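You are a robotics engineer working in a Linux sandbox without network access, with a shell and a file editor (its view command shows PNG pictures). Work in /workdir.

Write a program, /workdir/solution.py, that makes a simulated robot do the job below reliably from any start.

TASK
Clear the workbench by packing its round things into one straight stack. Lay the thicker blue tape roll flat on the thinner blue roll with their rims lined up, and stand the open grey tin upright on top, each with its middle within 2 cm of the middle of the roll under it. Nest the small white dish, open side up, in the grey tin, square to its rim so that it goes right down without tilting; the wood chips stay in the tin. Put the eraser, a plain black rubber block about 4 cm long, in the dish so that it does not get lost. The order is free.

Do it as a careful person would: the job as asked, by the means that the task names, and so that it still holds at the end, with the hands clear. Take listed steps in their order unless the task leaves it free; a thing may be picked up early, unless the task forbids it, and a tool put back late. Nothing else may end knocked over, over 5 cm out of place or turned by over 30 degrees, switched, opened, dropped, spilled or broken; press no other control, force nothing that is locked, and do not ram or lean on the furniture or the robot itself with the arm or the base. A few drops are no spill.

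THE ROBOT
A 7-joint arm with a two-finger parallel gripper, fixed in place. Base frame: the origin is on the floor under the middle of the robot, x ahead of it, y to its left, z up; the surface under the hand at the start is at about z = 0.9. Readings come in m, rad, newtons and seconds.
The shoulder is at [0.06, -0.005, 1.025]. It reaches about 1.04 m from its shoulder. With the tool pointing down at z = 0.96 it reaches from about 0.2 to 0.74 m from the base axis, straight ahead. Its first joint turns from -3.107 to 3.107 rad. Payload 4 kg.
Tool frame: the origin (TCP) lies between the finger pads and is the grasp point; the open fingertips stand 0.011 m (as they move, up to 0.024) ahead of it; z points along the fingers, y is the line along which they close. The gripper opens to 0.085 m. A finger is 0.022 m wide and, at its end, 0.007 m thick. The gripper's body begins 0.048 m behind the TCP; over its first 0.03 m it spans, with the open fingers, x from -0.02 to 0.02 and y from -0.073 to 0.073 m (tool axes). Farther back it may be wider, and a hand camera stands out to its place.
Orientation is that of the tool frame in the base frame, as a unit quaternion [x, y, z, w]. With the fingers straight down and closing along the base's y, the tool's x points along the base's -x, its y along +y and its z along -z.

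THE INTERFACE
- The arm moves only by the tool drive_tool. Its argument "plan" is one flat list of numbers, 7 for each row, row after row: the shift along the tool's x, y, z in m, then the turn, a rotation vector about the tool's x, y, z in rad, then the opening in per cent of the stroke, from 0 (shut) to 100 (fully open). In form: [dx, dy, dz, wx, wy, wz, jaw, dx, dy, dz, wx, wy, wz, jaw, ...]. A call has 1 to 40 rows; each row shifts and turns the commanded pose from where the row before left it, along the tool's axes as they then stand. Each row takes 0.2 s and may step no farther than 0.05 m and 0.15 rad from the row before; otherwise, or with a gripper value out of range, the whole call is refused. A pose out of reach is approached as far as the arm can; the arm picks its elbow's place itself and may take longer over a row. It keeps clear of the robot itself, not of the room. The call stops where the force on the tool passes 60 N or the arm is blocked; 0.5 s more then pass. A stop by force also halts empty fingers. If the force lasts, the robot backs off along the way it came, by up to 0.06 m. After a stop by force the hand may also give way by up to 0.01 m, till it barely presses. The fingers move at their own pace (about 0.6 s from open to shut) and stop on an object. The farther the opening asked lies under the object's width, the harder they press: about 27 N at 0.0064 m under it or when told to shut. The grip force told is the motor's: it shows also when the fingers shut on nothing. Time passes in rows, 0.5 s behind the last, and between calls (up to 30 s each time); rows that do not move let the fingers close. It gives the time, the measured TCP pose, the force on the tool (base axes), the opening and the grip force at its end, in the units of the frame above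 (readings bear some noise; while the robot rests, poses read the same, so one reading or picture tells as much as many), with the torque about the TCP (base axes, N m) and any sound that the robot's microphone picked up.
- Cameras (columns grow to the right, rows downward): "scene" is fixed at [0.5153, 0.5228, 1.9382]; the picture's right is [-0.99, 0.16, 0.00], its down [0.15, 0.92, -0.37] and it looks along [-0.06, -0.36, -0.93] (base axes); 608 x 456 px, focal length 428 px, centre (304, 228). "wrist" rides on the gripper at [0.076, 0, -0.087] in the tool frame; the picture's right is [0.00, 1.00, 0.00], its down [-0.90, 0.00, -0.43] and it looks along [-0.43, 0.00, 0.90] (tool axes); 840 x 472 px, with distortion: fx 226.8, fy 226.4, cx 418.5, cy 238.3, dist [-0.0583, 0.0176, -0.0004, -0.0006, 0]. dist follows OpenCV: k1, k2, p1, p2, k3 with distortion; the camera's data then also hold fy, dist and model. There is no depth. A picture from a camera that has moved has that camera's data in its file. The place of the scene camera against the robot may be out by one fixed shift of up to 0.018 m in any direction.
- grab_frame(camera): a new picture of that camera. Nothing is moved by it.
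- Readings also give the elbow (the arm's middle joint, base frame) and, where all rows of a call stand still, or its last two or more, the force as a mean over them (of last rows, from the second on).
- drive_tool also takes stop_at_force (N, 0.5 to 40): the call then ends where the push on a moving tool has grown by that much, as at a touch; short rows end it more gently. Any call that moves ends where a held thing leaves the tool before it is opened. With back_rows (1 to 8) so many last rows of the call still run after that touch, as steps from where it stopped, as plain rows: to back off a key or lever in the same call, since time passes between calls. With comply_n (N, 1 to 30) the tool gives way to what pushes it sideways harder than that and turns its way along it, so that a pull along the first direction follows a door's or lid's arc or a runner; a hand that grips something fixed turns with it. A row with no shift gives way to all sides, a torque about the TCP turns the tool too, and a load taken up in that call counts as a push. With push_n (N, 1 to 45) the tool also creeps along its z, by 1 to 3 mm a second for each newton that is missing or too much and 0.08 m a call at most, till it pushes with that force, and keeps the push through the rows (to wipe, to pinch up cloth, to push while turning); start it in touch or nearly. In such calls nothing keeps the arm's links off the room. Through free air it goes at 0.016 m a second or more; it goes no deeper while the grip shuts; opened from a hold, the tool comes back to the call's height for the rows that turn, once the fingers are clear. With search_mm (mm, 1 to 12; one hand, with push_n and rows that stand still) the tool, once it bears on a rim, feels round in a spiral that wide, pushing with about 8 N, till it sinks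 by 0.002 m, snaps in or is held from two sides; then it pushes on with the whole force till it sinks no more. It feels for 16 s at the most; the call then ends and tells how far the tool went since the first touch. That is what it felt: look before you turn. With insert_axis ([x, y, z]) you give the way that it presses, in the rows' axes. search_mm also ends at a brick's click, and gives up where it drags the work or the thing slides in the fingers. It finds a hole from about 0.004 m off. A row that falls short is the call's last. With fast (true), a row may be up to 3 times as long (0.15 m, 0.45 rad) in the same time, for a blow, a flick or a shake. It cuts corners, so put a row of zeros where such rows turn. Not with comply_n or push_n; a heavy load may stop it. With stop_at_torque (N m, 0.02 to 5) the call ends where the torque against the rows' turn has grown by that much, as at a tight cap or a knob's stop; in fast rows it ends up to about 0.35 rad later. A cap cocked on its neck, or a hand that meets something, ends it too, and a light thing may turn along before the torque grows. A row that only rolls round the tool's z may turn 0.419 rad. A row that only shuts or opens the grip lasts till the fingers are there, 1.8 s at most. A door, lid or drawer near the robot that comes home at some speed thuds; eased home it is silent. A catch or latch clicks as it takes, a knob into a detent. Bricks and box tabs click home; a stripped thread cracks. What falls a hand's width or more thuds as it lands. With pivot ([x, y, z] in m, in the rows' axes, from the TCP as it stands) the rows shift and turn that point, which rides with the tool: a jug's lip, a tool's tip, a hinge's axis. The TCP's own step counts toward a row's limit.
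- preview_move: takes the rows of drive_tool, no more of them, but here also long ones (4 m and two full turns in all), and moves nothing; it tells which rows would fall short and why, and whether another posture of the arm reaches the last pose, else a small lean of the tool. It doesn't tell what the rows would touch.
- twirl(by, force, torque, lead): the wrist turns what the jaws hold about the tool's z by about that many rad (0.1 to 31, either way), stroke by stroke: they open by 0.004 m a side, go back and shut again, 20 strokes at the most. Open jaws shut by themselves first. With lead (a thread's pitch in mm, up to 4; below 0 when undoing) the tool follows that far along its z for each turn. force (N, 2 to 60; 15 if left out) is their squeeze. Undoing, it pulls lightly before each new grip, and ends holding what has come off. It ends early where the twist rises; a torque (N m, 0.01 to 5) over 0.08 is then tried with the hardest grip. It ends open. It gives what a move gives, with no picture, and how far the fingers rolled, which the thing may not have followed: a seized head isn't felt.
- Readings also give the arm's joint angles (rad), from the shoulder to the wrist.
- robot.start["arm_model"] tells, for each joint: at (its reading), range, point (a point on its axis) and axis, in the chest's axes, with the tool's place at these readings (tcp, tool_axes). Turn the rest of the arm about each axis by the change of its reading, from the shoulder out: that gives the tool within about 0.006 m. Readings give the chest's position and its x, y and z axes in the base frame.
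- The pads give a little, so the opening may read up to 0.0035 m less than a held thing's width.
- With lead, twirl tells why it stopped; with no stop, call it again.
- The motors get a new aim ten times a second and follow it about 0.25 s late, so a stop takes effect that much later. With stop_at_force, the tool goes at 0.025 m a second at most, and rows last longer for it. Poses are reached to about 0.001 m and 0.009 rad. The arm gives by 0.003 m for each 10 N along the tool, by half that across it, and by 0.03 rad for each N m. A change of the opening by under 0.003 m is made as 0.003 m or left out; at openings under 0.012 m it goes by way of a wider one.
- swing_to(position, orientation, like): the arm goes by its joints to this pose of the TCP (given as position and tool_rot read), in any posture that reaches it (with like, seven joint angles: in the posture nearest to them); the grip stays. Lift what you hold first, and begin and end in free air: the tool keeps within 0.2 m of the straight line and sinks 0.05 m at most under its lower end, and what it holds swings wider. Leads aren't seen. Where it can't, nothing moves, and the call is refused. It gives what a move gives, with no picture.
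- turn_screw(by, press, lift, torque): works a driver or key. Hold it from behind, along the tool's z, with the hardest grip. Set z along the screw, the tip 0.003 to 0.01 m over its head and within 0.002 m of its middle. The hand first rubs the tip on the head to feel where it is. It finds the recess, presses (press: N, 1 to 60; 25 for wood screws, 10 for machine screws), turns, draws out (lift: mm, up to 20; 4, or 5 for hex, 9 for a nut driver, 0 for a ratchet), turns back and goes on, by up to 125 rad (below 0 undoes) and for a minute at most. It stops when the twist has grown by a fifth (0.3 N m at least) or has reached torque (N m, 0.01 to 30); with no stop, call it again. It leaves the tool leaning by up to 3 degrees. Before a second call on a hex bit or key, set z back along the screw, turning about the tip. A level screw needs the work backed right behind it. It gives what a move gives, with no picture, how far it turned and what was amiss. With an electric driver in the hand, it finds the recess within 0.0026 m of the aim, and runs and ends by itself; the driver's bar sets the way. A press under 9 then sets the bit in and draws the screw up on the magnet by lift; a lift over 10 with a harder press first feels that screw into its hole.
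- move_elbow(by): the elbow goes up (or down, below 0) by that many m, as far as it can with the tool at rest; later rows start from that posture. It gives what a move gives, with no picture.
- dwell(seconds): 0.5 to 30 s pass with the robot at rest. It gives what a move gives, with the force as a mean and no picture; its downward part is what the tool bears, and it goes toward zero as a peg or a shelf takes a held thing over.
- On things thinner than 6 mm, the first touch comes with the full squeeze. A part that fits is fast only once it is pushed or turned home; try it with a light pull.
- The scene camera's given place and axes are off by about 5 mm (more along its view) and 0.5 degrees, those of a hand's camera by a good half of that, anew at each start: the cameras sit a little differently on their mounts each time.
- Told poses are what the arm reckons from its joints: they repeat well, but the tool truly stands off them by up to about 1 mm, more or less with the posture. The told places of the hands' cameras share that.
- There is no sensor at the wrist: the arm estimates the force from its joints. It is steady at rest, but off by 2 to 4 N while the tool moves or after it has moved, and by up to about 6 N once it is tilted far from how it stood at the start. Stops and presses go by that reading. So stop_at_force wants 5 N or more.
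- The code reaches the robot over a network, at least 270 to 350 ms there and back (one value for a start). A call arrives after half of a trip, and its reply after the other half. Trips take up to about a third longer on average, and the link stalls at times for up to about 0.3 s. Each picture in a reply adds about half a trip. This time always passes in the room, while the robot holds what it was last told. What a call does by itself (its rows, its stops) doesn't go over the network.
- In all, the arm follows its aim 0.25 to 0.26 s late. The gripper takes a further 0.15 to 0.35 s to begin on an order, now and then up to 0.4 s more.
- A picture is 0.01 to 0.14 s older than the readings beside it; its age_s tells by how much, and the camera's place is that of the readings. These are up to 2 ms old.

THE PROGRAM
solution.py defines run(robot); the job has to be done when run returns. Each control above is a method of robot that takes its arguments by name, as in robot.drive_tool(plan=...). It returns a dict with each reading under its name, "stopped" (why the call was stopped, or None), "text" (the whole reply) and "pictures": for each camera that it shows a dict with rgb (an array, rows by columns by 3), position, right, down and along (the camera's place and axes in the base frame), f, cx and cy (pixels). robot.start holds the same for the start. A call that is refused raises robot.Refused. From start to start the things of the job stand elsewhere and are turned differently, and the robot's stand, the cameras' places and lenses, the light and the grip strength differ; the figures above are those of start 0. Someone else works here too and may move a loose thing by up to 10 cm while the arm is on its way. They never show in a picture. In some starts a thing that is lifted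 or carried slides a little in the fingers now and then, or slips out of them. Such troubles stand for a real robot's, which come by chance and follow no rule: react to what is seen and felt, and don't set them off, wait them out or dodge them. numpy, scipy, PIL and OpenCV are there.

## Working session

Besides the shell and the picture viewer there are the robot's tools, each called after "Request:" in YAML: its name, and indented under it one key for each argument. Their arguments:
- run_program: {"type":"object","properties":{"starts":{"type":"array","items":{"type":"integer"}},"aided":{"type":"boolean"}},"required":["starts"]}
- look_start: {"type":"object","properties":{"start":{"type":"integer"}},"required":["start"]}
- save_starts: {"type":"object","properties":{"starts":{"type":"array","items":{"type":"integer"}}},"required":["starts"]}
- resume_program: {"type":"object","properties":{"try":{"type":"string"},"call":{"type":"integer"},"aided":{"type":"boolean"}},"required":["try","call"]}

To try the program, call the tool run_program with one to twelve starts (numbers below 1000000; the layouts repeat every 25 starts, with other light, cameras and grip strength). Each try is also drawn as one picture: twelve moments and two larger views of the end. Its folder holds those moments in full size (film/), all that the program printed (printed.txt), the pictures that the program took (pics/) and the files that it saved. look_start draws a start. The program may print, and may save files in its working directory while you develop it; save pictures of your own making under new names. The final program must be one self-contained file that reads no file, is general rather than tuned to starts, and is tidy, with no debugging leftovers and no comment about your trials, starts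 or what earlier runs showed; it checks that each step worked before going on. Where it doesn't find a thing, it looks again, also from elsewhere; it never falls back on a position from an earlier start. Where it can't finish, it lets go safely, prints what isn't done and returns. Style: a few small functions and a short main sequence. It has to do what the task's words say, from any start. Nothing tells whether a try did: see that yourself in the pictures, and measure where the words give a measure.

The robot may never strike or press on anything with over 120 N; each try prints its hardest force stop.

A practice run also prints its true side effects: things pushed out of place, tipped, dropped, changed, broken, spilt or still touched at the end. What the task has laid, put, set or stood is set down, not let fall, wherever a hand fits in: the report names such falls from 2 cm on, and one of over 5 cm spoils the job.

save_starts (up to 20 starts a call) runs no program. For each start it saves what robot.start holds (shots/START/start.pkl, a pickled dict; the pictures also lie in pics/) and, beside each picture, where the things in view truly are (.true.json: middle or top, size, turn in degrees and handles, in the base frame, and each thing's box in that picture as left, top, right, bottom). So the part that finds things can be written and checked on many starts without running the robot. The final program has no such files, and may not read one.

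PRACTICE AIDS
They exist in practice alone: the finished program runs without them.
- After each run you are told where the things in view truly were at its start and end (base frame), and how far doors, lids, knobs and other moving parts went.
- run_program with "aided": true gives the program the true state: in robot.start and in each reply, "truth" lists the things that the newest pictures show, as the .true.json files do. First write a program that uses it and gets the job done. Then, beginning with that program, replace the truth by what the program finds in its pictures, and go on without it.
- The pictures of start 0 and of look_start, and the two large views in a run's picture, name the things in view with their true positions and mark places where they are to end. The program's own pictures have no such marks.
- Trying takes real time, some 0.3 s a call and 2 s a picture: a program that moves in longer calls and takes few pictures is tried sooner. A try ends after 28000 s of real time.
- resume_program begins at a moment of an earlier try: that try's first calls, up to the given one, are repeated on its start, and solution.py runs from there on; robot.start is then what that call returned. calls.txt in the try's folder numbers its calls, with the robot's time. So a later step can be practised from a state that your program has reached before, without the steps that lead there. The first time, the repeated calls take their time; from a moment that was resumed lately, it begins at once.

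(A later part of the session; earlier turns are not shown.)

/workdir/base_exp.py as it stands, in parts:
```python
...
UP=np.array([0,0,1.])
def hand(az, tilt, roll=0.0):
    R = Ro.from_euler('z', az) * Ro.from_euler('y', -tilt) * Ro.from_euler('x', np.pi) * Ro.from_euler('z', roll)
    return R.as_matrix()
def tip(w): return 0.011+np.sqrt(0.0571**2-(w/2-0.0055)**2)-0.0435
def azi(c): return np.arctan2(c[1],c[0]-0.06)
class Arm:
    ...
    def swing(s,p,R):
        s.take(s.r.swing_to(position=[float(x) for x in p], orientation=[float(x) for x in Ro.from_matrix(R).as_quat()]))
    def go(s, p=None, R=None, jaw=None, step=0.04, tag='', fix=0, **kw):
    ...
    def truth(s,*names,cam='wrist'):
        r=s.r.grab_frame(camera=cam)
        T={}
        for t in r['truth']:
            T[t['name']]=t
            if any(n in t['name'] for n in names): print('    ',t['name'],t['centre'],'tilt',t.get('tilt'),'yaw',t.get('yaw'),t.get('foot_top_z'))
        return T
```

Request:
run_program:
  starts: [0,1,2,4,5,8,14,15]
  aided: true

```text
start 0: the program ran to its end; ended at 24 s after 14 calls; force stops 0; side effects: none; picture: runs/006_start0/film.png
truly, at the start (base frame, m): blue masking tape roll middle [0.48, 0.37, 0.971], turned -45.0 degrees; masking tape middle [0.699, 0.198, 0.912], turned 42.0 degrees; scrap tin middle [0.664, -0.084, 0.93], turned -63.0 degrees; white oil dish middle [0.62, 0.04, 0.918], turned 40.0 degrees; black eraser middle [0.303, 0.592, 0.914], turned -39.0 degrees; fret spacing card middle [0.425, 0.21, 0.902], turned -107.0 degrees; blue pencil middle [0.381, 0.32, 0.906], turned -117.0 degrees; mahogany offcut middle [0.228, 0.281, 0.933], turned -90.0 degrees; wooden handscrew clamp middle [0.438, 0.387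, 0.925], turned -108.0 degrees; inner handscrew handle middle [0.38, 0.39, 0.927], turned to -0.0 degrees (shut 0.0, open 360.0); outer handscrew handle middle [0.553, 0.333, 0.926], turned to -0.0 degrees (shut 0.0, open 360.0); handscrew jaw middle [0.49, 0.386, 0.925], turned to -0.0 degrees (shut -12.0, open 38.0); spiral notepad middle [0.336, 0.428, 0.905], turned -111.0 degrees; loose ebony fretboard middle [0.268, 0.483, 0.912], turned -132.0 degrees; wood chip middle [0.648, -0.092, 0.908], turned -63.0 degrees; wood chip middle [0.664, -0.084, 0.908], turned -59.0 degrees
truly, at the end (base frame, m): blue masking tape roll middle [0.48, 0.37, 0.971], turned -45.0 degrees; masking tape middle [0.699, 0.198, 0.912], turned 42.0 degrees; scrap tin middle [0.664, -0.084, 0.93], turned -63.0 degrees; white oil dish middle [0.665, -0.084, 0.942], turned 40.0 degrees; black eraser middle [0.303, 0.592, 0.914], turned -39.0 degrees; fret spacing card middle [0.425, 0.21, 0.902], turned -107.0 degrees
truly, parts that move: inner handscrew handle turns from 0 (shut) to 360 (open) degrees: -0 at the start, -0 to -0 on the way, -0 at the end; outer handscrew handle turns from 0 (shut) to 360 (open) degrees: -0 at the start, -0 to -0 on the way, -0 at the end; handscrew jaw turns from -12 (shut) to 38 (open) degrees: -0 at the start, -0 to -0 on the way, -0 at the end
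     scrap tin [0.664, -0.084, 0.93] tilt 0 yaw -63.0 [0.9, 0.96]
     white oil dish [0.62, 0.04, 0.918] tilt 0 yaw 40.0 [0.9, 0.937]
 t 10.4 at [0.6212 0.0406 0.9795] err mm [ 1.2  0.6 -0.5] rot [-0.002  0.004 -0.001] F [0.2, -0.7, -1.0] w 0.0249 g 0.0 None []
 t 11.5 at [0.6194 0.0396 0.9438] err mm [-0.6 -0.4  0.1] rot [ 0.    -0.004  0.001] F [0.9, -0.9, 0.4] w 0.0249 g 0.1 None []
open t 13.4 at [0.6194 0.0397 0.9434] err mm [ 0.   0.1 -0.4] rot [0. 0. 0.] F [0.4, -0.6, 0.3] w 0.0592 g 0.1 None ['mean force']
 t 15.1 at [0.619  0.0399 1.018 ] err mm [-0.4  0.2 -0.4] rot [ 0.    -0.004  0.001] F [-1.2, 0.6, -0.6] w 0.0516 g 0.1 None []
     white oil dish [0.618, 0.04, 0.993] tilt 0 yaw 40.0 [0.974, 1.011]
 t 17.7 at [ 0.6648 -0.0836  1.0177] err mm [ 0.8  0.4 -0.3] rot [ 0.002  0.004 -0.001] F [-1.4, 0.4, 0.6] w 0.0516 g 0.0 None []
     scrap tin [0.664, -0.084, 0.93] tilt 0 yaw -63.0 [0.9, 0.96]
     white oil dish [0.663, -0.084, 0.992] tilt 1 yaw 40.0 [0.973, 1.011]
 t 20.0 at [ 0.6663 -0.0836  0.9741] err mm [0.5 0.  0.4] rot [-0.     0.004 -0.001] F [-1.8, -1.6, 0.8] w 0.0516 g 0.1 None []
     scrap tin [0.664, -0.084, 0.93] tilt 0 yaw -63.0 [0.9, 0.96]
     white oil dish [0.665, -0.084, 0.949] tilt 1 yaw 40.0 [0.93, 0.968]
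 t 22.0 at [ 0.6661 -0.0838  0.9743] err mm [-0.2 -0.2  0.2] rot [ 0.002 -0.004  0.   ] F [-0.8, 0.7, 1.9] w 0.0252 g 0.1 None ['mean force']
 t 23.2 at [ 0.6663 -0.0838  1.0545] err mm [0.2 0.  0.2] rot [-0.002  0.002 -0.   ] F [-0.9, -0.5, 0.1] w 0.0252 g 0.0 None []
     scrap tin [0.664, -0.084, 0.93] tilt 0 yaw -63.0 [0.9, 0.96]
     white oil dish [0.665, -0.084, 0.942] tilt 2 yaw 40.0 [0.922, 0.962]
RESULT rel yaw 103.0 [0.922, 0.962] 2

start 1: the program ran to its end; ended at 29 s after 14 calls; force stops 0; side effects: none; picture: runs/006_start1/film.png
truly, at the start (base frame, m): blue masking tape roll middle [0.48, 0.37, 0.971], turned -45.0 degrees; masking tape middle [0.76, 0.092, 0.912], turned 121.0 degrees; scrap tin middle [0.574, -0.048, 0.93], turned 3.0 degrees; white oil dish middle [0.605, 0.205, 0.918], turned 21.0 degrees; black eraser middle [0.303, 0.592, 0.914], turned -39.0 degrees; wood chip middle [0.575, -0.066, 0.908], turned 3.0 degrees; wood chip middle [0.574, -0.048, 0.908], turned 7.0 degrees; wood chip middle [0.573, -0.03, 0.908], turned 11.0 degrees; fret spacing card middle [0.425, 0.211, 0.902], turned -107.0 degrees
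truly, at the end (base frame, m): blue masking tape roll middle [0.48, 0.37, 0.971], turned -45.0 degrees; masking tape middle [0.76, 0.092, 0.912], turned 121.0 degrees; scrap tin middle [0.574, -0.048, 0.93], turned 3.0 degrees; white oil dish middle [0.617, 0.119, 0.918], turned 31.0 degrees; black eraser middle [0.303, 0.592, 0.914], turned -39.0 degrees; wood chip middle [0.575, -0.066, 0.908], turned 3.0 degrees; wood chip middle [0.574, -0.048, 0.908], turned 7.0 degrees; wood chip middle [0.573, -0.03, 0.908], turned 11.0 degrees; blue bar clamp handle middle [0.588, -0.177, 0.747], turned to -0.0 degrees (shut 0.0, open 360.0); blue bar clamp jaw middle [0.548, -0.137, 0.734], slid to 0.0 (shut 0.0, open 0.42)
truly, parts that move: outer handscrew handle turns from 0 (shut) to 360 (open) degrees: -0 at the start, -0 to -0 on the way, -0 at the end; handscrew jaw turns from -12 (shut) to 38 (open) degrees: -0 at the start, -0 to -0 on the way, -0 at the end; inner handscrew handle turns from 0 (shut) to 360 (open) degrees: -0 at the start, -0 to -0 on the way, -0 at the end; blue bar clamp jaw slides from 0 (shut) to 420 (open) mm: 0 at the start, 0 to 0 on the way, 0 at the end; grey bar clamp jaw slides from 0 (shut) to 420 (open) mm: 0 at the start, 0 to 0 on the way, 0 at the end; blue bar clamp handle turns from 0 (shut) to 360 (open) degrees: -0 at the start, -0 to -0 on the way, -0 at the end; grey bar clamp handle turns from 0 (shut) to 360 (open) degrees: 0 at the start, 0 to 0 on the way, 0 at the end
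     scrap tin [0.574, -0.048, 0.93] tilt 0 yaw 3.0 [0.9, 0.96]
     white oil dish [0.605, 0.205, 0.918] tilt 0 yaw 21.0 [0.9, 0.937]
 t 11.5 at [0.6045 0.2053 0.9797] err mm [-0.5  0.3 -0.3] rot [ 0.006  0.001 -0.002] F [-0.3, -0.1, -0.1] w 0.0257 g 0.1 None []
 t 12.6 at [0.6053 0.2045 0.9437] err mm [ 0.3 -0.5 -0. ] rot [-0.001 -0.006  0.006] F [-0.5, -1.6, 0.0] w 0.0257 g 0.1 None []
open t 14.0 at [0.6053 0.2046 0.9437] err mm [0.  0.1 0. ] rot [0. 0. 0.] F [-0.4, -1.6, 0.2] w 0.0525 g 0.0 None ['mean force']
 t 15.7 at [0.6049 0.2054 1.0191] err mm [-0.4  0.8  0.4] rot [-0.002  0.002 -0.002] F [1.2, 0.2, -0.3] w 0.0525 g 0.0 None []
     white oil dish [0.617, 0.119, 0.918] tilt 0 yaw 31.0 [0.9, 0.937]
 t 19.7 at [ 0.5733 -0.0485  1.019 ] err mm [-0.7 -0.5 -0.1] rot [-0.002  0.002 -0.002] F [-0.6, 0.7, 0.6] w 0.0525 g 0.1 None []
     scrap tin [0.574, -0.048, 0.93] tilt 0 yaw 3.0 [0.9, 0.96]
     white oil dish [0.617, 0.119, 0.918] tilt 0 yaw 31.0 [0.9, 0.937]
 t 24.7 at [ 0.5295 -0.2146  1.0483] err mm [-0.8  0.9 -0.7] rot [-0.002  0.002  0.006] F [0.0, 0.8, 0.1] w 0.0525 g 0.1 None []
     scrap tin [0.574, -0.048, 0.93] tilt 0 yaw 3.0 [0.9, 0.96]
     white oil dish [0.617, 0.119, 0.918] tilt 0 yaw 31.0 [0.9, 0.937]
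 t 26.6 at [ 0.5297 -0.2148  1.049 ] err mm [ 0.2 -0.2  0.7] rot [ 0.003 -0.008 -0.   ] F [0.8, 0.7, 0.0] w 0.0257 g 0.0 None ['mean force']
 t 28.1 at [ 0.5294 -0.2145  1.1297] err mm [-0.3  0.3  0.7] rot [-0.003  0.006  0.   ] F [0.1, 1.2, 0.1] w 0.0257 g 0.0 None []
     scrap tin [0.574, -0.048, 0.93] tilt 0 yaw 3.0 [0.9, 0.96]
     white oil dish [0.617, 0.119, 0.918] tilt 0 yaw 31.0 [0.9, 0.937]
RESULT rel yaw 28.0 [0.9, 0.937] 0

start 2: the program ran to its end; ended at 23 s after 14 calls; force stops 0; side effects: none; picture: runs/006_start2/film.png
truly, at the start (base frame, m): blue masking tape roll middle [0.48, 0.37, 0.971], turned -45.0 degrees; masking tape middle [0.718, 0.227, 0.912], turned -136.0 degrees; scrap tin middle [0.574, -0.102, 0.93], turned 104.0 degrees; white oil dish middle [0.527, 0.05, 0.918], turned 23.0 degrees; black eraser middle [0.303, 0.592, 0.914], turned -39.0 degrees; mahogany offcut middle [0.228, 0.282, 0.933], turned -90.0 degrees; inner handscrew handle middle [0.38, 0.39, 0.927], turned to -0.0 degrees (shut 0.0, open 360.0); loose ebony fretboard middle [0.268, 0.483, 0.912], turned -132.0 degrees; blue pencil middle [0.381, 0.32, 0.906], turned -117.0 degrees; spiral notepad middle [0.336, 0.429, 0.905], turned -111.0 degrees; green bench mat middle [0.247, 0.483, 0.901], turned -45.0 degrees; wooden handscrew clamp middle [0.438, 0.387, 0.925], turned -108.0 degrees; small glue bottle middle [0.246, 0.52, 0.911], turned -133.0 degrees; fret spacing card middle [0.425, 0.211, 0.902], turned -107.0 degrees; guitar neck middle [0.04, 0.516, 0.976], turned 63.0 degrees; handscrew jaw middle [0.49, 0.386, 0.925], turned to -0.0 degrees (shut -12.0, open 38.0)
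truly, at the end (base frame, m): blue masking tape roll middle [0.48, 0.37, 0.971], turned -45.0 degrees; masking tape middle [0.718, 0.227, 0.912], turned -136.0 degrees; scrap tin middle [0.574, -0.102, 0.93], turned 104.0 degrees; white oil dish middle [0.575, -0.102, 0.942], turned 27.0 degrees; black eraser middle [0.303, 0.592, 0.914], turned -39.0 degrees; fret spacing card middle [0.425, 0.211, 0.902], turned -107.0 degrees
truly, parts that move: inner handscrew handle turns from 0 (shut) to 360 (open) degrees: -0 at the start, -0 to -0 on the way, -0 at the end; handscrew jaw turns from -12 (shut) to 38 (open) degrees: -0 at the start, -0 to -0 on the way, -0 at the end; outer handscrew handle turns from 0 (shut) to 360 (open) degrees: -0 at the start, -0 to -0 on the way, -0 at the end
     scrap tin [0.574, -0.102, 0.93] tilt 0 yaw 104.0 [0.9, 0.96]
     white oil dish [0.527, 0.05, 0.918] tilt 0 yaw 23.0 [0.9, 0.937]
 t 8.7 at [0.5262 0.05   0.9801] err mm [-0.8  0.   0.1] rot [-0.004 -0.004  0.001] F [0.2, 1.1, -0.3] w 0.0252 g 0.0 None []
 t 9.7 at [0.5275 0.0492 0.9439] err mm [ 0.5 -0.8  0.2] rot [-0.002  0.006  0.003] F [0.4, -0.4, -0.4] w 0.0256 g 0.1 None []
open t 12.2 at [0.5271 0.0494 0.944 ] err mm [-0.4  0.2  0.1] rot [0. 0. 0.] F [0.5, 0.4, -1.0] w 0.0536 g 0.1 None ['mean force']
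 t 13.9 at [0.5272 0.0503 1.0197] err mm [0.1 0.9 0.7] rot [ 0.004  0.    -0.007] F [0.1, 1.4, -2.5] w 0.0532 g 0.0 None []
     white oil dish [0.527, 0.049, 0.994] tilt 0 yaw 24.0 [0.975, 1.013]
 t 16.9 at [ 0.5743 -0.1032  1.019 ] err mm [ 0.3 -1.2 -0.7] rot [ 0.002 -0.004  0.001] F [0.5, 0.9, -2.1] w 0.0532 g 0.0 None []
     scrap tin [0.574, -0.102, 0.93] tilt 0 yaw 104.0 [0.9, 0.96]
     white oil dish [0.574, -0.104, 0.994] tilt 0 yaw 23.0 [0.975, 1.013]
 t 19.2 at [ 0.5748 -0.1012  0.9722] err mm [ 0.5  0.  -0.8] rot [-0.006  0.004  0.001] F [1.2, 0.5, -2.8] w 0.0532 g 0.1 None []
     scrap tin [0.574, -0.102, 0.93] tilt 0 yaw 104.0 [0.9, 0.96]
     white oil dish [0.575, -0.102, 0.948] tilt 1 yaw 23.0 [0.928, 0.967]
 t 21.2 at [ 0.5748 -0.1014  0.9727] err mm [ 0.  -0.2  0.5] rot [0. 0. 0.] F [1.3, 0.4, -2.1] w 0.0252 g 0.1 None ['mean force']
 t 22.4 at [ 0.575  -0.1009  1.0533] err mm [0.2 0.5 0.6] rot [-0.     0.002  0.   ] F [0.8, 0.2, -2.0] w 0.0252 g 0.1 None []
     scrap tin [0.574, -0.102, 0.93] tilt 0 yaw 104.0 [0.9, 0.96]
     white oil dish [0.575, -0.102, 0.942] tilt 3 yaw 27.0 [0.922, 0.963]
RESULT rel yaw 283.0 [0.922, 0.963] 3

start 4: the program ran to its end; ended at 27 s after 14 calls; force stops 0; side effects: oil dish tipped; picture: runs/006_start4/film.png
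truly, at the start (base frame, m): blue masking tape roll middle [0.445, 0.405, 0.971], turned -45.0 degrees; masking tape middle [0.601, 0.194, 0.912], turned -148.0 degrees; scrap tin middle [0.696, -0.1, 0.93], turned -147.0 degrees; white oil dish middle [0.52, 0.06, 0.918], turned 101.0 degrees; black eraser middle [0.268, 0.627, 0.914], turned -39.0 degrees; wood chip middle [0.686, -0.085, 0.908], turned -147.0 degrees; wood chip middle [0.696, -0.1, 0.908], turned -143.0 degrees; fret spacing card middle [0.389, 0.246, 0.902], turned -107.0 degrees; wood chip middle [0.706, -0.115, 0.908], turned -139.0 degrees
truly, at the end (base frame, m): blue masking tape roll middle [0.445, 0.405, 0.971], turned -45.0 degrees; masking tape middle [0.601, 0.194, 0.912], turned -148.0 degrees; scrap tin middle [0.696, -0.1, 0.93], turned -147.0 degrees; white oil dish middle [0.562, 0.049, 0.93], turned 86.0 degrees; black eraser middle [0.268, 0.627, 0.914], turned -39.0 degrees; wood chip middle [0.706, -0.115, 0.908], turned -139.0 degrees; wood chip middle [0.696, -0.1, 0.908], turned -143.0 degrees; wood chip middle [0.686, -0.085, 0.908], turned -147.0 degrees
truly, parts that move: outer handscrew handle turns from 0 (shut) to 360 (open) degrees: -0 at the start, -0 to -0 on the way, -0 at the end; blue bar clamp pad slides from 0 (shut) to 25 (open) mm: -0 at the start, -0 to -0 on the way, -0 at the end; blue bar clamp jaw slides from 0 (shut) to 420 (open) mm: 0 at the start, 0 to 0 on the way, 0 at the end; handscrew jaw turns from -12 (shut) to 38 (open) degrees: -0 at the start, -0 to -0 on the way, -0 at the end; blue bar clamp handle turns from 0 (shut) to 360 (open) degrees: -0 at the start, -0 to -0 on the way, -0 at the end; inner handscrew handle turns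 from 0 (shut) to 360 (open) degrees: -0 at the start, -0 to -0 on the way, -0 at the end
     scrap tin [0.696, -0.1, 0.93] tilt 0 yaw -147.0 [0.9, 0.96]
     white oil dish [0.52, 0.06, 0.918] tilt 0 yaw 101.0 [0.9, 0.937]
 t 11.1 at [0.5203 0.0596 0.9793] err mm [ 0.3 -0.4 -0.7] rot [-0.004 -0.002 -0.   ] F [-1.3, 2.8, 0.8] w 0.0255 g 0.1 None []
 t 12.2 at [0.5199 0.0609 0.9441] err mm [-0.1  0.9  0.4] rot [ 0.006  0.004 -0.002] F [-0.8, 1.5, 1.3] w 0.0255 g 0.0 None []
open t 14.1 at [0.5198 0.0607 0.9437] err mm [-0.1 -0.2 -0.4] rot [0.002 0.    0.002] F [-1.1, 1.2, 0.3] w 0.0517 g 0.0 None ['mean force']
 t 16.4 at [0.5197 0.0608 1.0194] err mm [-0.1  0.1  0.7] rot [-0.002 -0.006 -0.   ] F [-2.0, 2.8, -0.4] w 0.05 g 0.1 None []
     white oil dish [0.562, 0.049, 0.93] tilt 73 yaw 86.0 [0.878, 0.982]
 t 20.4 at [ 0.6952 -0.1007  1.019 ] err mm [-0.8 -0.7 -0.4] rot [ 0.  0. -0.] F [0.1, 0.5, 1.4] w 0.053 g 0.0 None []
     scrap tin [0.696, -0.1, 0.93] tilt 0 yaw -147.0 [0.9, 0.96]
     white oil dish [0.562, 0.049, 0.93] tilt 73 yaw 86.0 [0.878, 0.982]
 t 22.7 at [ 0.7179 -0.1262  1.0221] err mm [-111.3  123.5  -14.9] rot [-0.001  0.008 -0.   ] F [-0.5, 1.0, -0.2] w 0.053 g 0.1 None ['out of reach, approached as far as the arm can']
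     scrap tin [0.696, -0.1, 0.93] tilt 0 yaw -147.0 [0.9, 0.96]
     white oil dish [0.562, 0.049, 0.93] tilt 73 yaw 86.0 [0.878, 0.982]
 t 24.9 at [ 0.7178 -0.1262  1.0221] err mm [-0.1  0.   0. ] rot [ 0.    -0.002 -0.   ] F [-0.3, 1.3, 0.2] w 0.0252 g 0.2 None ['mean force']
 t 26.1 at [ 0.7167 -0.1265  1.0252] err mm [ -1.1  -0.3 -76.9] rot [0. 0. 0.] F [0.1, -0.8, -2.7] w 0.0252 g 0.0 None ['out of reach, approached as far as the arm can']
     scrap tin [0.696, -0.1, 0.93] tilt 0 yaw -147.0 [0.9, 0.96]
     white oil dish [0.562, 0.049, 0.93] tilt 73 yaw 86.0 [0.878, 0.982]
RESULT rel yaw 233.0 [0.878, 0.982] 73

start 5: the program ran to its end; ended at 32 s after 14 calls; force stops 0; side effects: none; picture: runs/006_start5/film.png
truly, at the start (base frame, m): blue masking tape roll middle [0.48, 0.37, 0.971], turned -45.0 degrees; masking tape middle [0.786, 0.058, 0.912], turned -65.0 degrees; scrap tin middle [0.672, -0.025, 0.93], turned -172.0 degrees; white oil dish middle [0.643, 0.17, 0.918], turned -33.0 degrees; black eraser middle [0.303, 0.592, 0.914], turned -39.0 degrees; fret spacing card middle [0.425, 0.211, 0.902], turned -107.0 degrees; wood chip middle [0.672, -0.025, 0.908], turned -168.0 degrees; wood chip middle [0.674, -0.043, 0.908], turned -164.0 degrees; wood chip middle [0.669, -0.007, 0.908], turned -172.0 degrees; blue bar clamp pad middle [0.521, -0.11, 0.747], slid to -0.0 (shut 0.0, open 0.025); mahogany offcut middle [0.228, 0.282, 0.933], turned -90.0 degrees; blue bar clamp middle [0.46, -0.049, 0.734], turned -45.0 degrees
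truly, at the end (base frame, m): blue masking tape roll middle [0.48, 0.37, 0.971], turned -45.0 degrees; masking tape middle [0.786, 0.058, 0.912], turned -65.0 degrees; scrap tin middle [0.672, -0.025, 0.93], turned -172.0 degrees; white oil dish middle [0.637, 0.171, 0.918], turned -33.0 degrees; black eraser middle [0.303, 0.592, 0.914], turned -39.0 degrees; wood chip middle [0.674, -0.043, 0.908], turned -164.0 degrees; wood chip middle [0.672, -0.025, 0.908], turned -168.0 degrees; wood chip middle [0.669, -0.007, 0.908], turned -172.0 degrees; blue bar clamp jaw middle [0.548, -0.137, 0.734], slid to 0.0 (shut 0.0, open 0.42)
truly, parts that move: blue bar clamp pad slides from 0 (shut) to 25 (open) mm: -0 at the start, -0 to -0 on the way, -0 at the end; outer handscrew handle turns from 0 (shut) to 360 (open) degrees: -0 at the start, -0 to -0 on the way, -0 at the end; handscrew jaw turns from -12 (shut) to 38 (open) degrees: -0 at the start, -0 to -0 on the way, -0 at the end; inner handscrew handle turns from 0 (shut) to 360 (open) degrees: -0 at the start, -0 to -0 on the way, -0 at the end; blue bar clamp jaw slides from 0 (shut) to 420 (open) mm: 0 at the start, 0 to 0 on the way, 0 at the end; blue bar clamp handle turns from 0 (shut) to 360 (open) degrees: -0 at the start, -0 to -0 on the way, -0 at the end; grey bar clamp handle turns from 0 (shut) to 360 (open) degrees: 0 at the start, 0 to 0 on the way, 0 at the end
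     scrap tin [0.672, -0.025, 0.93] tilt 0 yaw -172.0 [0.9, 0.96]
     white oil dish [0.643, 0.17, 0.918] tilt 0 yaw -33.0 [0.9, 0.937]
 t 10.0 at [0.6423 0.1702 0.9804] err mm [-0.7  0.2  0.4] rot [-0.     0.002 -0.003] F [-0.5, 0.0, 0.9] w 0.0257 g 0.0 None []
 t 11.2 at [0.6433 0.1697 0.9439] err mm [ 0.3 -0.3  0.2] rot [-0.     0.002 -0.003] F [0.0, 0.6, -0.7] w 0.0257 g 0.0 None []
open t 13.6 at [0.6434 0.1698 0.9435] err mm [ 0.1  0.1 -0.4] rot [0. 0. 0.] F [0.3, 0.6, -0.5] w 0.0473 g 0.1 None ['mean force']
 t 15.8 at [0.6433 0.1701 1.0188] err mm [-0.1  0.3  0.3] rot [ 0.003 -0.004  0.003] F [1.3, 1.0, -0.1] w 0.0524 g 0.0 None []
     white oil dish [0.637, 0.171, 0.918] tilt 0 yaw -33.0 [0.9, 0.937]
 t 19.2 at [ 0.6722 -0.0244  1.0178] err mm [ 0.2  0.6 -1. ] rot [ 0.005 -0.003  0.003] F [0.0, -0.4, 0.4] w 0.0524 g 0.0 None []
     scrap tin [0.672, -0.025, 0.93] tilt 0 yaw -172.0 [0.9, 0.96]
     white oil dish [0.637, 0.171, 0.918] tilt 0 yaw -33.0 [0.9, 0.937]
 t 24.0 at [ 0.6981 -0.169   1.0404] err mm [-9.1 51.4 -7.4] rot [-0.001  0.004 -0.003] F [1.2, 1.2, -0.3] w 0.0524 g 0.0 None ['out of reach, approached as far as the arm can']
     scrap tin [0.672, -0.025, 0.93] tilt 0 yaw -172.0 [0.9, 0.96]
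     white oil dish [0.637, 0.171, 0.918] tilt 0 yaw -33.0 [0.9, 0.937]
 t 25.9 at [ 0.6978 -0.1688  1.0411] err mm [-0.3  0.2  0.7] rot [-0.002 -0.    -0.   ] F [1.2, 1.2, -0.4] w 0.0257 g 0.0 None ['mean force']
 t 31.8 at [ 0.6987 -0.1682  1.056 ] err mm [  0.9   0.6 -65.1] rot [-0.017  0.02  -0.002] F [1.8, 0.8, 0.5] w 0.0257 g 0.1 None ['out of reach, approached as far as the arm can']
     scrap tin [0.672, -0.025, 0.93] tilt 0 yaw -172.0 [0.9, 0.96]
     white oil dish [0.637, 0.171, 0.918] tilt 0 yaw -33.0 [0.9, 0.937]
RESULT rel yaw 139.0 [0.9, 0.937] 0

start 8: the program ran to its end; ended at 25 s after 14 calls; force stops 0; side effects: none; picture: runs/006_start8/film.png
truly, at the start (base frame, m): blue masking tape roll middle [0.48, 0.37, 0.971], turned -45.0 degrees; masking tape middle [0.793, 0.195, 0.912], turned 116.0 degrees; scrap tin middle [0.653, -0.102, 0.93], turned 108.0 degrees; white oil dish middle [0.503, -0.016, 0.918], turned -85.0 degrees; black eraser middle [0.303, 0.592, 0.914], turned -39.0 degrees; inner handscrew handle middle [0.38, 0.39, 0.927], turned to -0.0 degrees (shut 0.0, open 360.0); blue pencil middle [0.381, 0.32, 0.906], turned -117.0 degrees; mahogany offcut middle [0.228, 0.282, 0.933], turned -90.0 degrees; wooden handscrew clamp middle [0.438, 0.387, 0.925], turned -108.0 degrees; fret spacing card middle [0.425, 0.211, 0.902], turned -107.0 degrees; handscrew jaw middle [0.49, 0.386, 0.925], turned to -0.0 degrees (shut -12.0, open 38.0); spiral notepad middle [0.336, 0.429, 0.905], turned -111.0 degrees; outer handscrew handle middle [0.553, 0.333, 0.926], turned to -0.0 degrees (shut 0.0, open 360.0); loose ebony fretboard middle [0.268, 0.483, 0.912], turned -132.0 degrees; green bench mat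 middle [0.247, 0.483, 0.901], turned -45.0 degrees; small glue bottle middle [0.246, 0.52, 0.911], turned -133.0 degrees
truly, at the end (base frame, m): blue masking tape roll middle [0.48, 0.37, 0.971], turned -45.0 degrees; masking tape middle [0.793, 0.195, 0.912], turned 116.0 degrees; scrap tin middle [0.653, -0.102, 0.93], turned 108.0 degrees; white oil dish middle [0.653, -0.102, 0.945], turned -82.0 degrees; black eraser middle [0.303, 0.592, 0.914], turned -39.0 degrees; fret spacing card middle [0.425, 0.211, 0.902], turned -107.0 degrees
truly, parts that move: inner handscrew handle turns from 0 (shut) to 360 (open) degrees: -0 at the start, -0 to -0 on the way, -0 at the end; handscrew jaw turns from -12 (shut) to 38 (open) degrees: -0 at the start, -0 to -0 on the way, -0 at the end; outer handscrew handle turns from 0 (shut) to 360 (open) degrees: -0 at the start, -0 to -0 on the way, -0 at the end
     scrap tin [0.653, -0.102, 0.93] tilt 0 yaw 108.0 [0.9, 0.96]
     white oil dish [0.503, -0.016, 0.918] tilt 0 yaw -85.0 [0.9, 0.937]
 t 9.5 at [ 0.5031 -0.0158  0.9803] err mm [0.1 0.2 0.3] rot [-0.006  0.002 -0.006] F [-1.9, -1.8, 1.2] w 0.0252 g 0.0 None []
 t 10.5 at [ 0.5029 -0.0159  0.9439] err mm [-0.1  0.1  0.2] rot [ 0.004 -0.     0.002] F [-2.5, -0.7, 1.0] w 0.0252 g 0.1 None []
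open t 12.2 at [ 0.5029 -0.0159  0.9439] err mm [0. 0. 0.] rot [ 0.     0.002 -0.   ] F [-2.3, -0.6, 1.0] w 0.0528 g 0.0 None ['mean force']
 t 13.8 at [ 0.5028 -0.0157  1.0191] err mm [-0.1  0.2  0.2] rot [0.004 0.002 0.002] F [-0.9, -1.5, 1.0] w 0.0528 g 0.1 None []
     white oil dish [0.502, -0.015, 0.993] tilt 0 yaw -83.0 [0.974, 1.012]
 t 17.7 at [ 0.6529 -0.1015  1.0193] err mm [-0.1  0.5  0.2] rot [-0.006  0.    -0.   ] F [-1.8, -1.5, -0.1] w 0.0528 g 0.0 None []
     scrap tin [0.653, -0.102, 0.93] tilt 0 yaw 108.0 [0.9, 0.96]
     white oil dish [0.652, -0.101, 0.993] tilt 0 yaw -83.0 [0.975, 1.012]
 t 20.2 at [ 0.6542 -0.1025  0.9749] err mm [0.3 0.  0.6] rot [ 0.006 -0.002 -0.   ] F [-2.4, -1.4, 1.5] w 0.0528 g 0.0 None []
     scrap tin [0.653, -0.102, 0.93] tilt 0 yaw 108.0 [0.9, 0.96]
     white oil dish [0.653, -0.102, 0.949] tilt 0 yaw -83.0 [0.93, 0.968]
 t 23.2 at [ 0.6546 -0.1037  0.9745] err mm [ 0.4 -1.2 -0.4] rot [-0.002  0.     0.   ] F [-2.4, -1.1, 2.1] w 0.0252 g 0.0 None ['mean force']
 t 24.4 at [ 0.6543 -0.103   1.0535] err mm [-0.3  0.7 -1. ] rot [0.    0.002 0.002] F [-0.6, -0.4, 0.5] w 0.0252 g 0.1 None []
     scrap tin [0.653, -0.102, 0.93] tilt 0 yaw 108.0 [0.9, 0.96]
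     white oil dish [0.653, -0.102, 0.945] tilt 1 yaw -82.0 [0.926, 0.965]
RESULT rel yaw 170.0 [0.926, 0.965] 1

start 14: the program ran to its end; ended at 26 s after 14 calls; force stops 0; side effects: none; picture: runs/006_start14/film.png
truly, at the start (base frame, m): blue masking tape roll middle [0.48, 0.37, 0.971], turned -45.0 degrees; masking tape middle [0.782, 0.077, 0.912], turned 38.0 degrees; scrap tin middle [0.657, -0.111, 0.93], turned -121.0 degrees; white oil dish middle [0.521, 0.05, 0.918], turned -170.0 degrees; black eraser middle [0.303, 0.592, 0.914], turned -39.0 degrees; blue pencil middle [0.381, 0.32, 0.906], turned -117.0 degrees; inner handscrew handle middle [0.38, 0.39, 0.927], turned to -0.0 degrees (shut 0.0, open 360.0); mahogany offcut middle [0.228, 0.282, 0.933], turned -90.0 degrees; wooden handscrew clamp middle [0.438, 0.387, 0.925], turned -108.0 degrees; fret spacing card middle [0.425, 0.211, 0.902], turned -107.0 degrees; handscrew jaw middle [0.49, 0.386, 0.925], turned to -0.0 degrees (shut -12.0, open 38.0); outer handscrew handle middle [0.553, 0.333, 0.926], turned to -0.0 degrees (shut 0.0, open 360.0); spiral notepad middle [0.336, 0.429, 0.905], turned -111.0 degrees; loose ebony fretboard middle [0.268, 0.483, 0.912], turned -132.0 degrees; green bench mat middle [0.247, 0.483, 0.901], turned -45.0 degrees; small glue bottle middle [0.246, 0.52, 0.911], turned -133.0 degrees
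truly, at the end (base frame, m): blue masking tape roll middle [0.48, 0.37, 0.971], turned -45.0 degrees; masking tape middle [0.782, 0.077, 0.912], turned 38.0 degrees; scrap tin middle [0.657, -0.111, 0.93], turned -121.0 degrees; white oil dish middle [0.657, -0.11, 0.942], turned -172.0 degrees; black eraser middle [0.303, 0.592, 0.914], turned -39.0 degrees; fret spacing card middle [0.425, 0.211, 0.902], turned -107.0 degrees
truly, parts that move: inner handscrew handle turns from 0 (shut) to 360 (open) degrees: -0 at the start, -0 to -0 on the way, -0 at the end; handscrew jaw turns from -12 (shut) to 38 (open) degrees: -0 at the start, -0 to -0 on the way, -0 at the end; outer handscrew handle turns from 0 (shut) to 360 (open) degrees: -0 at the start, -0 to -0 on the way, -0 at the end
     scrap tin [0.657, -0.111, 0.93] tilt 0 yaw -121.0 [0.9, 0.96]
     white oil dish [0.521, 0.05, 0.918] tilt 0 yaw -170.0 [0.9, 0.937]
 t 9.6 at [0.5216 0.05   0.9798] err mm [ 0.6  0.  -0.2] rot [ 0.002  0.004 -0.006] F [-0.8, -2.1, 2.0] w 0.0248 g 0.0 None []
 t 10.6 at [0.5208 0.0502 0.9438] err mm [-0.2  0.2  0.1] rot [-0.002 -0.004  0.002] F [-0.2, -3.0, 2.4] w 0.0248 g 0.0 None []
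open t 13.1 at [0.5207 0.0504 0.9434] err mm [-0.1  0.2 -0.4] rot [-0.002 -0.     0.   ] F [0.0, -3.1, 1.4] w 0.0528 g 0.1 None ['mean force']
 t 14.7 at [0.5206 0.0496 1.019 ] err mm [-0.1 -0.8  0.6] rot [-0.002  0.004  0.   ] F [-0.2, -2.1, -0.7] w 0.0528 g 0.1 None []
     white oil dish [0.52, 0.05, 0.994] tilt 1 yaw -172.0 [0.975, 1.013]
 t 18.3 at [ 0.6573 -0.1108  1.0173] err mm [ 0.3  0.2 -1.7] rot [0.002 0.    0.   ] F [-0.3, -2.0, -0.1] w 0.0528 g 0.1 None []
     scrap tin [0.657, -0.111, 0.93] tilt 0 yaw -121.0 [0.9, 0.96]
     white oil dish [0.657, -0.111, 0.993] tilt 1 yaw -172.0 [0.974, 1.012]
 t 20.8 at [ 0.6578 -0.1105  0.9727] err mm [0.5 0.3 0.4] rot [0.002 0.    0.   ] F [-0.5, -1.2, 0.6] w 0.0528 g 0.0 None []
     scrap tin [0.657, -0.111, 0.93] tilt 0 yaw -121.0 [0.9, 0.96]
     white oil dish [0.657, -0.11, 0.948] tilt 1 yaw -172.0 [0.929, 0.967]
 t 23.0 at [ 0.6579 -0.1107  0.973 ] err mm [ 0.1 -0.2  0.3] rot [0. 0. 0.] F [-0.6, -1.2, 1.2] w 0.0256 g 0.0 None ['mean force']
 t 25.0 at [ 0.658  -0.1106  1.0525] err mm [ 0.1  0.1 -0.5] rot [-0.002 -0.     0.   ] F [-0.2, -1.5, 0.9] w 0.0256 g 0.0 None []
     scrap tin [0.657, -0.111, 0.93] tilt 0 yaw -121.0 [0.9, 0.96]
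     white oil dish [0.657, -0.11, 0.942] tilt 1 yaw -172.0 [0.922, 0.961]
RESULT rel yaw 309.0 [0.922, 0.961] 1

start 15: the program ran to its end; ended at 25 s after 14 calls; force stops 0; side effects: none; picture: runs/006_start15/film.png
truly, at the start (base frame, m): blue masking tape roll middle [0.445, 0.405, 0.971], turned -45.0 degrees; masking tape middle [0.682, 0.098, 0.912], turned 50.0 degrees; scrap tin middle [0.517, 0.015, 0.93], turned -174.0 degrees; white oil dish middle [0.458, 0.124, 0.918], turned -143.0 degrees; black eraser middle [0.268, 0.627, 0.914], turned -39.0 degrees; wood chip middle [0.519, -0.003, 0.908], turned -166.0 degrees; wood chip middle [0.517, 0.015, 0.908], turned -170.0 degrees; wood chip middle [0.515, 0.033, 0.908], turned -174.0 degrees; blue bar clamp pad middle [0.485, -0.074, 0.747], slid to -0.0 (shut 0.0, open 0.025)
truly, at the end (base frame, m): blue masking tape roll middle [0.445, 0.405, 0.971], turned -45.0 degrees; masking tape middle [0.682, 0.098, 0.912], turned 50.0 degrees; scrap tin middle [0.517, 0.015, 0.93], turned -173.0 degrees; white oil dish middle [0.517, 0.016, 0.945], turned -141.0 degrees; black eraser middle [0.268, 0.627, 0.914], turned -39.0 degrees; fret spacing card middle [0.389, 0.246, 0.902], turned -107.0 degrees; outer handscrew handle middle [0.518, 0.369, 0.926], turned to -0.0 degrees (shut 0.0, open 360.0); blue pencil middle [0.346, 0.356, 0.906], turned -117.0 degrees; handscrew jaw middle [0.455, 0.421, 0.925], turned to -0.0 degrees (shut -12.0, open 38.0); wooden handscrew clamp middle [0.402, 0.422, 0.925], turned -108.0 degrees
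truly, parts that move: blue bar clamp pad slides from 0 (shut) to 25 (open) mm: -0 at the start, -0 to -0 on the way, -0 at the end; outer handscrew handle turns from 0 (shut) to 360 (open) degrees: -0 at the start, -0 to -0 on the way, -0 at the end; handscrew jaw turns from -12 (shut) to 38 (open) degrees: -0 at the start, -0 to -0 on the way, -0 at the end; inner handscrew handle turns from 0 (shut) to 360 (open) degrees: -0 at the start, -0 to -0 on the way, -0 at the end
     scrap tin [0.517, 0.015, 0.93] tilt 0 yaw -174.0 [0.9, 0.96]
     white oil dish [0.458, 0.124, 0.918] tilt 0 yaw -143.0 [0.9, 0.937]
 t 10.4 at [0.4575 0.1235 0.9791] err mm [-0.5 -0.5 -0.9] rot [-0.002 -0.002 -0.005] F [-0.5, -0.1, -0.5] w 0.0252 g 0.1 None []
 t 11.4 at [0.4578 0.1242 0.9441] err mm [-0.2  0.2  0.4] rot [-0.001 -0.004  0.003] F [0.7, 0.3, -1.2] w 0.0252 g 0.1 None []
open t 13.8 at [0.4576 0.1238 0.9441] err mm [-0.2 -0.4  0. ] rot [ 0.007  0.007 -0.   ] F [0.1, 1.2, -1.8] w 0.0483 g 0.1 None ['mean force']
 t 15.4 at [0.458  0.1241 1.0191] err mm [ 0.4  0.3 -0. ] rot [-0.002 -0.     0.003] F [-0.3, 0.2, -3.0] w 0.0527 g 0.1 None []
     white oil dish [0.458, 0.124, 0.994] tilt 0 yaw -141.0 [0.975, 1.013]
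 t 18.1 at [0.5178 0.0156 1.0191] err mm [0.8 0.6 0. ] rot [ 0.     0.    -0.007] F [-1.7, 0.5, -2.4] w 0.0527 g 0.1 None []
     scrap tin [0.517, 0.015, 0.93] tilt 0 yaw -174.0 [0.9, 0.96]
     white oil dish [0.517, 0.014, 0.994] tilt 0 yaw -141.0 [0.975, 1.013]
 t 20.6 at [0.5176 0.0159 0.973 ] err mm [-0.2 -0.7 -0.1] rot [-0.002 -0.002  0.003] F [-2.1, 0.5, 0.0] w 0.0527 g 0.0 None []
     scrap tin [0.517, 0.015, 0.93] tilt 0 yaw -174.0 [0.9, 0.96]
     white oil dish [0.517, 0.015, 0.948] tilt 0 yaw -141.0 [0.93, 0.967]
 t 22.9 at [0.5178 0.0159 0.9733] err mm [0.2 0.  0.3] rot [0. 0. 0.] F [-1.6, 0.5, 0.7] w 0.0252 g 0.1 None ['mean force']
 t 24.3 at [0.5176 0.0162 1.0537] err mm [-0.2  0.3  0.4] rot [-0.001  0.004  0.   ] F [-0.7, -0.3, -1.9] w 0.0252 g 0.0 None []
     scrap tin [0.517, 0.015, 0.93] tilt 0 yaw -173.0 [0.9, 0.96]
     white oil dish [0.517, 0.016, 0.945] tilt 1 yaw -141.0 [0.926, 0.964]
RESULT rel yaw 32.0 [0.926, 0.964] 1
```

```bash
cd /workdir; cat >> base_exp.py <<'E'
import builtins
def print(*a):
    with open('log.txt','a') as f: builtins.print(*a,file=f)
E
cat base_exp.py > solution.py; cat >> solution.py <<'E'
def run(robot):
    a = Arm(robot)
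    T = {t['name']: t for t in robot.start['truth']}
    d=np.array(T['white oil dish']['centre']); t=np.array(T['scrap tin']['centre'])
    R=hand(azi(d),0.0)
    a.swing([d[0],d[1],1.05],R)
    a.go([d[0],d[1],0.97],R)
    T=a.truth('dish','tin');d=np.array(T['white oil dish']['centre'])
    a.go([d[0],d[1],0.965],R)
    z=0.937-0.011+tip(0.072)
    a.go([d[0],d[1],z],R,stop_at_force=8)
    a.go(jaw=0.06,tag='shut'); a.truth('dish')
    a.go(a.p+0.07*UP,R,step=0.02); T=a.truth('dish')
    t=np.array(T['scrap tin']['centre'])
    a.go([t[0],t[1],a.p[2]],R,step=0.02); T=a.truth('dish','tin')
    off=np.array(T['white oil dish']['centre'])-a.p; t=np.array(T['scrap tin']['centre'])
    a.go([t[0]-off[0],t[1]-off[1],0.965-off[2]],R,step=0.01)
    a.go([t[0]-off[0],t[1]-off[1],0.94-off[2]],R,step=0.002,stop_at_force=6); a.truth('dish','tin')
    a.go(jaw=0.085); a.truth('dish','tin')
    a.go(a.p+0.04*UP); T=a.truth('dish','tin')
    t=np.array(T['scrap tin']['centre'])
    a.go([t[0],t[1],a.p[2]],R,jaw=0.0)
    a.go([t[0],t[1],0.965],R)
    for f in (8,15,25,38):
        a.go([t[0],t[1],0.93],R,step=0.001,stop_at_force=f,tag='push %d'%f); 
        print(robot.dwell(seconds=1.0)['contact_force']);a.truth('dish','tin')
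        a.go([t[0],t[1],0.965],R); a.truth('dish')
    a.go(a.p+0.08*UP); T=a.truth('dish','tin')
E
```

```text
(no output)
```

Request:
run_program:
  starts: [0,8]
  aided: true

```text
start 0: the program ran to its end; ended at 73 s after 42 calls; force stops 0; side effects: none; picture: runs/007_start0/film.png
truly, at the start (base frame, m): blue masking tape roll middle [0.48, 0.37, 0.971], turned -45.0 degrees; masking tape middle [0.699, 0.198, 0.912], turned 42.0 degrees; scrap tin middle [0.664, -0.084, 0.93], turned -63.0 degrees; white oil dish middle [0.62, 0.04, 0.918], turned 40.0 degrees; black eraser middle [0.303, 0.592, 0.914], turned -39.0 degrees; fret spacing card middle [0.425, 0.21, 0.902], turned -107.0 degrees; blue pencil middle [0.381, 0.32, 0.906], turned -117.0 degrees; mahogany offcut middle [0.228, 0.281, 0.933], turned -90.0 degrees; wooden handscrew clamp middle [0.438, 0.387, 0.925], turned -108.0 degrees; inner handscrew handle middle [0.38, 0.39, 0.927], turned to -0.0 degrees (shut 0.0, open 360.0); outer handscrew handle middle [0.553, 0.333, 0.926], turned to -0.0 degrees (shut 0.0, open 360.0); handscrew jaw middle [0.49, 0.386, 0.925], turned to -0.0 degrees (shut -12.0, open 38.0); spiral notepad middle [0.336, 0.428, 0.905], turned -111.0 degrees; loose ebony fretboard middle [0.268, 0.483, 0.912], turned -132.0 degrees; wood chip middle [0.648, -0.092, 0.908], turned -63.0 degrees; wood chip middle [0.664, -0.084, 0.908], turned -59.0 degrees
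truly, at the end (base frame, m): blue masking tape roll middle [0.48, 0.37, 0.971], turned -45.0 degrees; masking tape middle [0.699, 0.198, 0.912], turned 42.0 degrees; scrap tin middle [0.666, -0.084, 0.93], turned -63.0 degrees; white oil dish middle [0.666, -0.084, 0.939], turned 40.0 degrees; black eraser middle [0.303, 0.592, 0.914], turned -39.0 degrees; fret spacing card middle [0.425, 0.21, 0.902], turned -107.0 degrees; outer handscrew handle middle [0.553, 0.333, 0.926], turned to -0.0 degrees (shut 0.0, open 360.0)
truly, parts that move: inner handscrew handle turns from 0 (shut) to 360 (open) degrees: -0 at the start, -0 to -0 on the way, -0 at the end; outer handscrew handle turns from 0 (shut) to 360 (open) degrees: -0 at the start, -0 to -0 on the way, -0 at the end; handscrew jaw turns from -12 (shut) to 38 (open) degrees: -0 at the start, -0 to -0 on the way, -0 at the end

start 8: the program ran to its end; ended at 73 s after 42 calls; force stops 0; side effects: none; picture: runs/007_start8/film.png
truly, at the start (base frame, m): blue masking tape roll middle [0.48, 0.37, 0.971], turned -45.0 degrees; masking tape middle [0.793, 0.195, 0.912], turned 116.0 degrees; scrap tin middle [0.653, -0.102, 0.93], turned 108.0 degrees; white oil dish middle [0.503, -0.016, 0.918], turned -85.0 degrees; black eraser middle [0.303, 0.592, 0.914], turned -39.0 degrees; inner handscrew handle middle [0.38, 0.39, 0.927], turned to -0.0 degrees (shut 0.0, open 360.0); blue pencil middle [0.381, 0.32, 0.906], turned -117.0 degrees; mahogany offcut middle [0.228, 0.282, 0.933], turned -90.0 degrees; wooden handscrew clamp middle [0.438, 0.387, 0.925], turned -108.0 degrees; fret spacing card middle [0.425, 0.211, 0.902], turned -107.0 degrees; handscrew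 jaw middle [0.49, 0.386, 0.925], turned to -0.0 degrees (shut -12.0, open 38.0); spiral notepad middle [0.336, 0.429, 0.905], turned -111.0 degrees; outer handscrew handle middle [0.553, 0.333, 0.926], turned to -0.0 degrees (shut 0.0, open 360.0); loose ebony fretboard middle [0.268, 0.483, 0.912], turned -132.0 degrees; green bench mat middle [0.247, 0.483, 0.901], turned -45.0 degrees; small glue bottle middle [0.246, 0.52, 0.911], turned -133.0 degrees
truly, at the end (base frame, m): blue masking tape roll middle [0.48, 0.37, 0.971], turned -45.0 degrees; masking tape middle [0.793, 0.195, 0.912], turned 116.0 degrees; scrap tin middle [0.654, -0.102, 0.93], turned 108.0 degrees; white oil dish middle [0.654, -0.102, 0.94], turned -98.0 degrees; black eraser middle [0.303, 0.592, 0.914], turned -39.0 degrees; fret spacing card middle [0.425, 0.211, 0.902], turned -107.0 degrees
truly, parts that move: inner handscrew handle turns from 0 (shut) to 360 (open) degrees: -0 at the start, -0 to -0 on the way, -0 at the end; handscrew jaw turns from -12 (shut) to 38 (open) degrees: -0 at the start, -0 to -0 on the way, -0 at the end; outer handscrew handle turns from 0 (shut) to 360 (open) degrees: -0 at the start, -0 to -0 on the way, -0 at the end
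```

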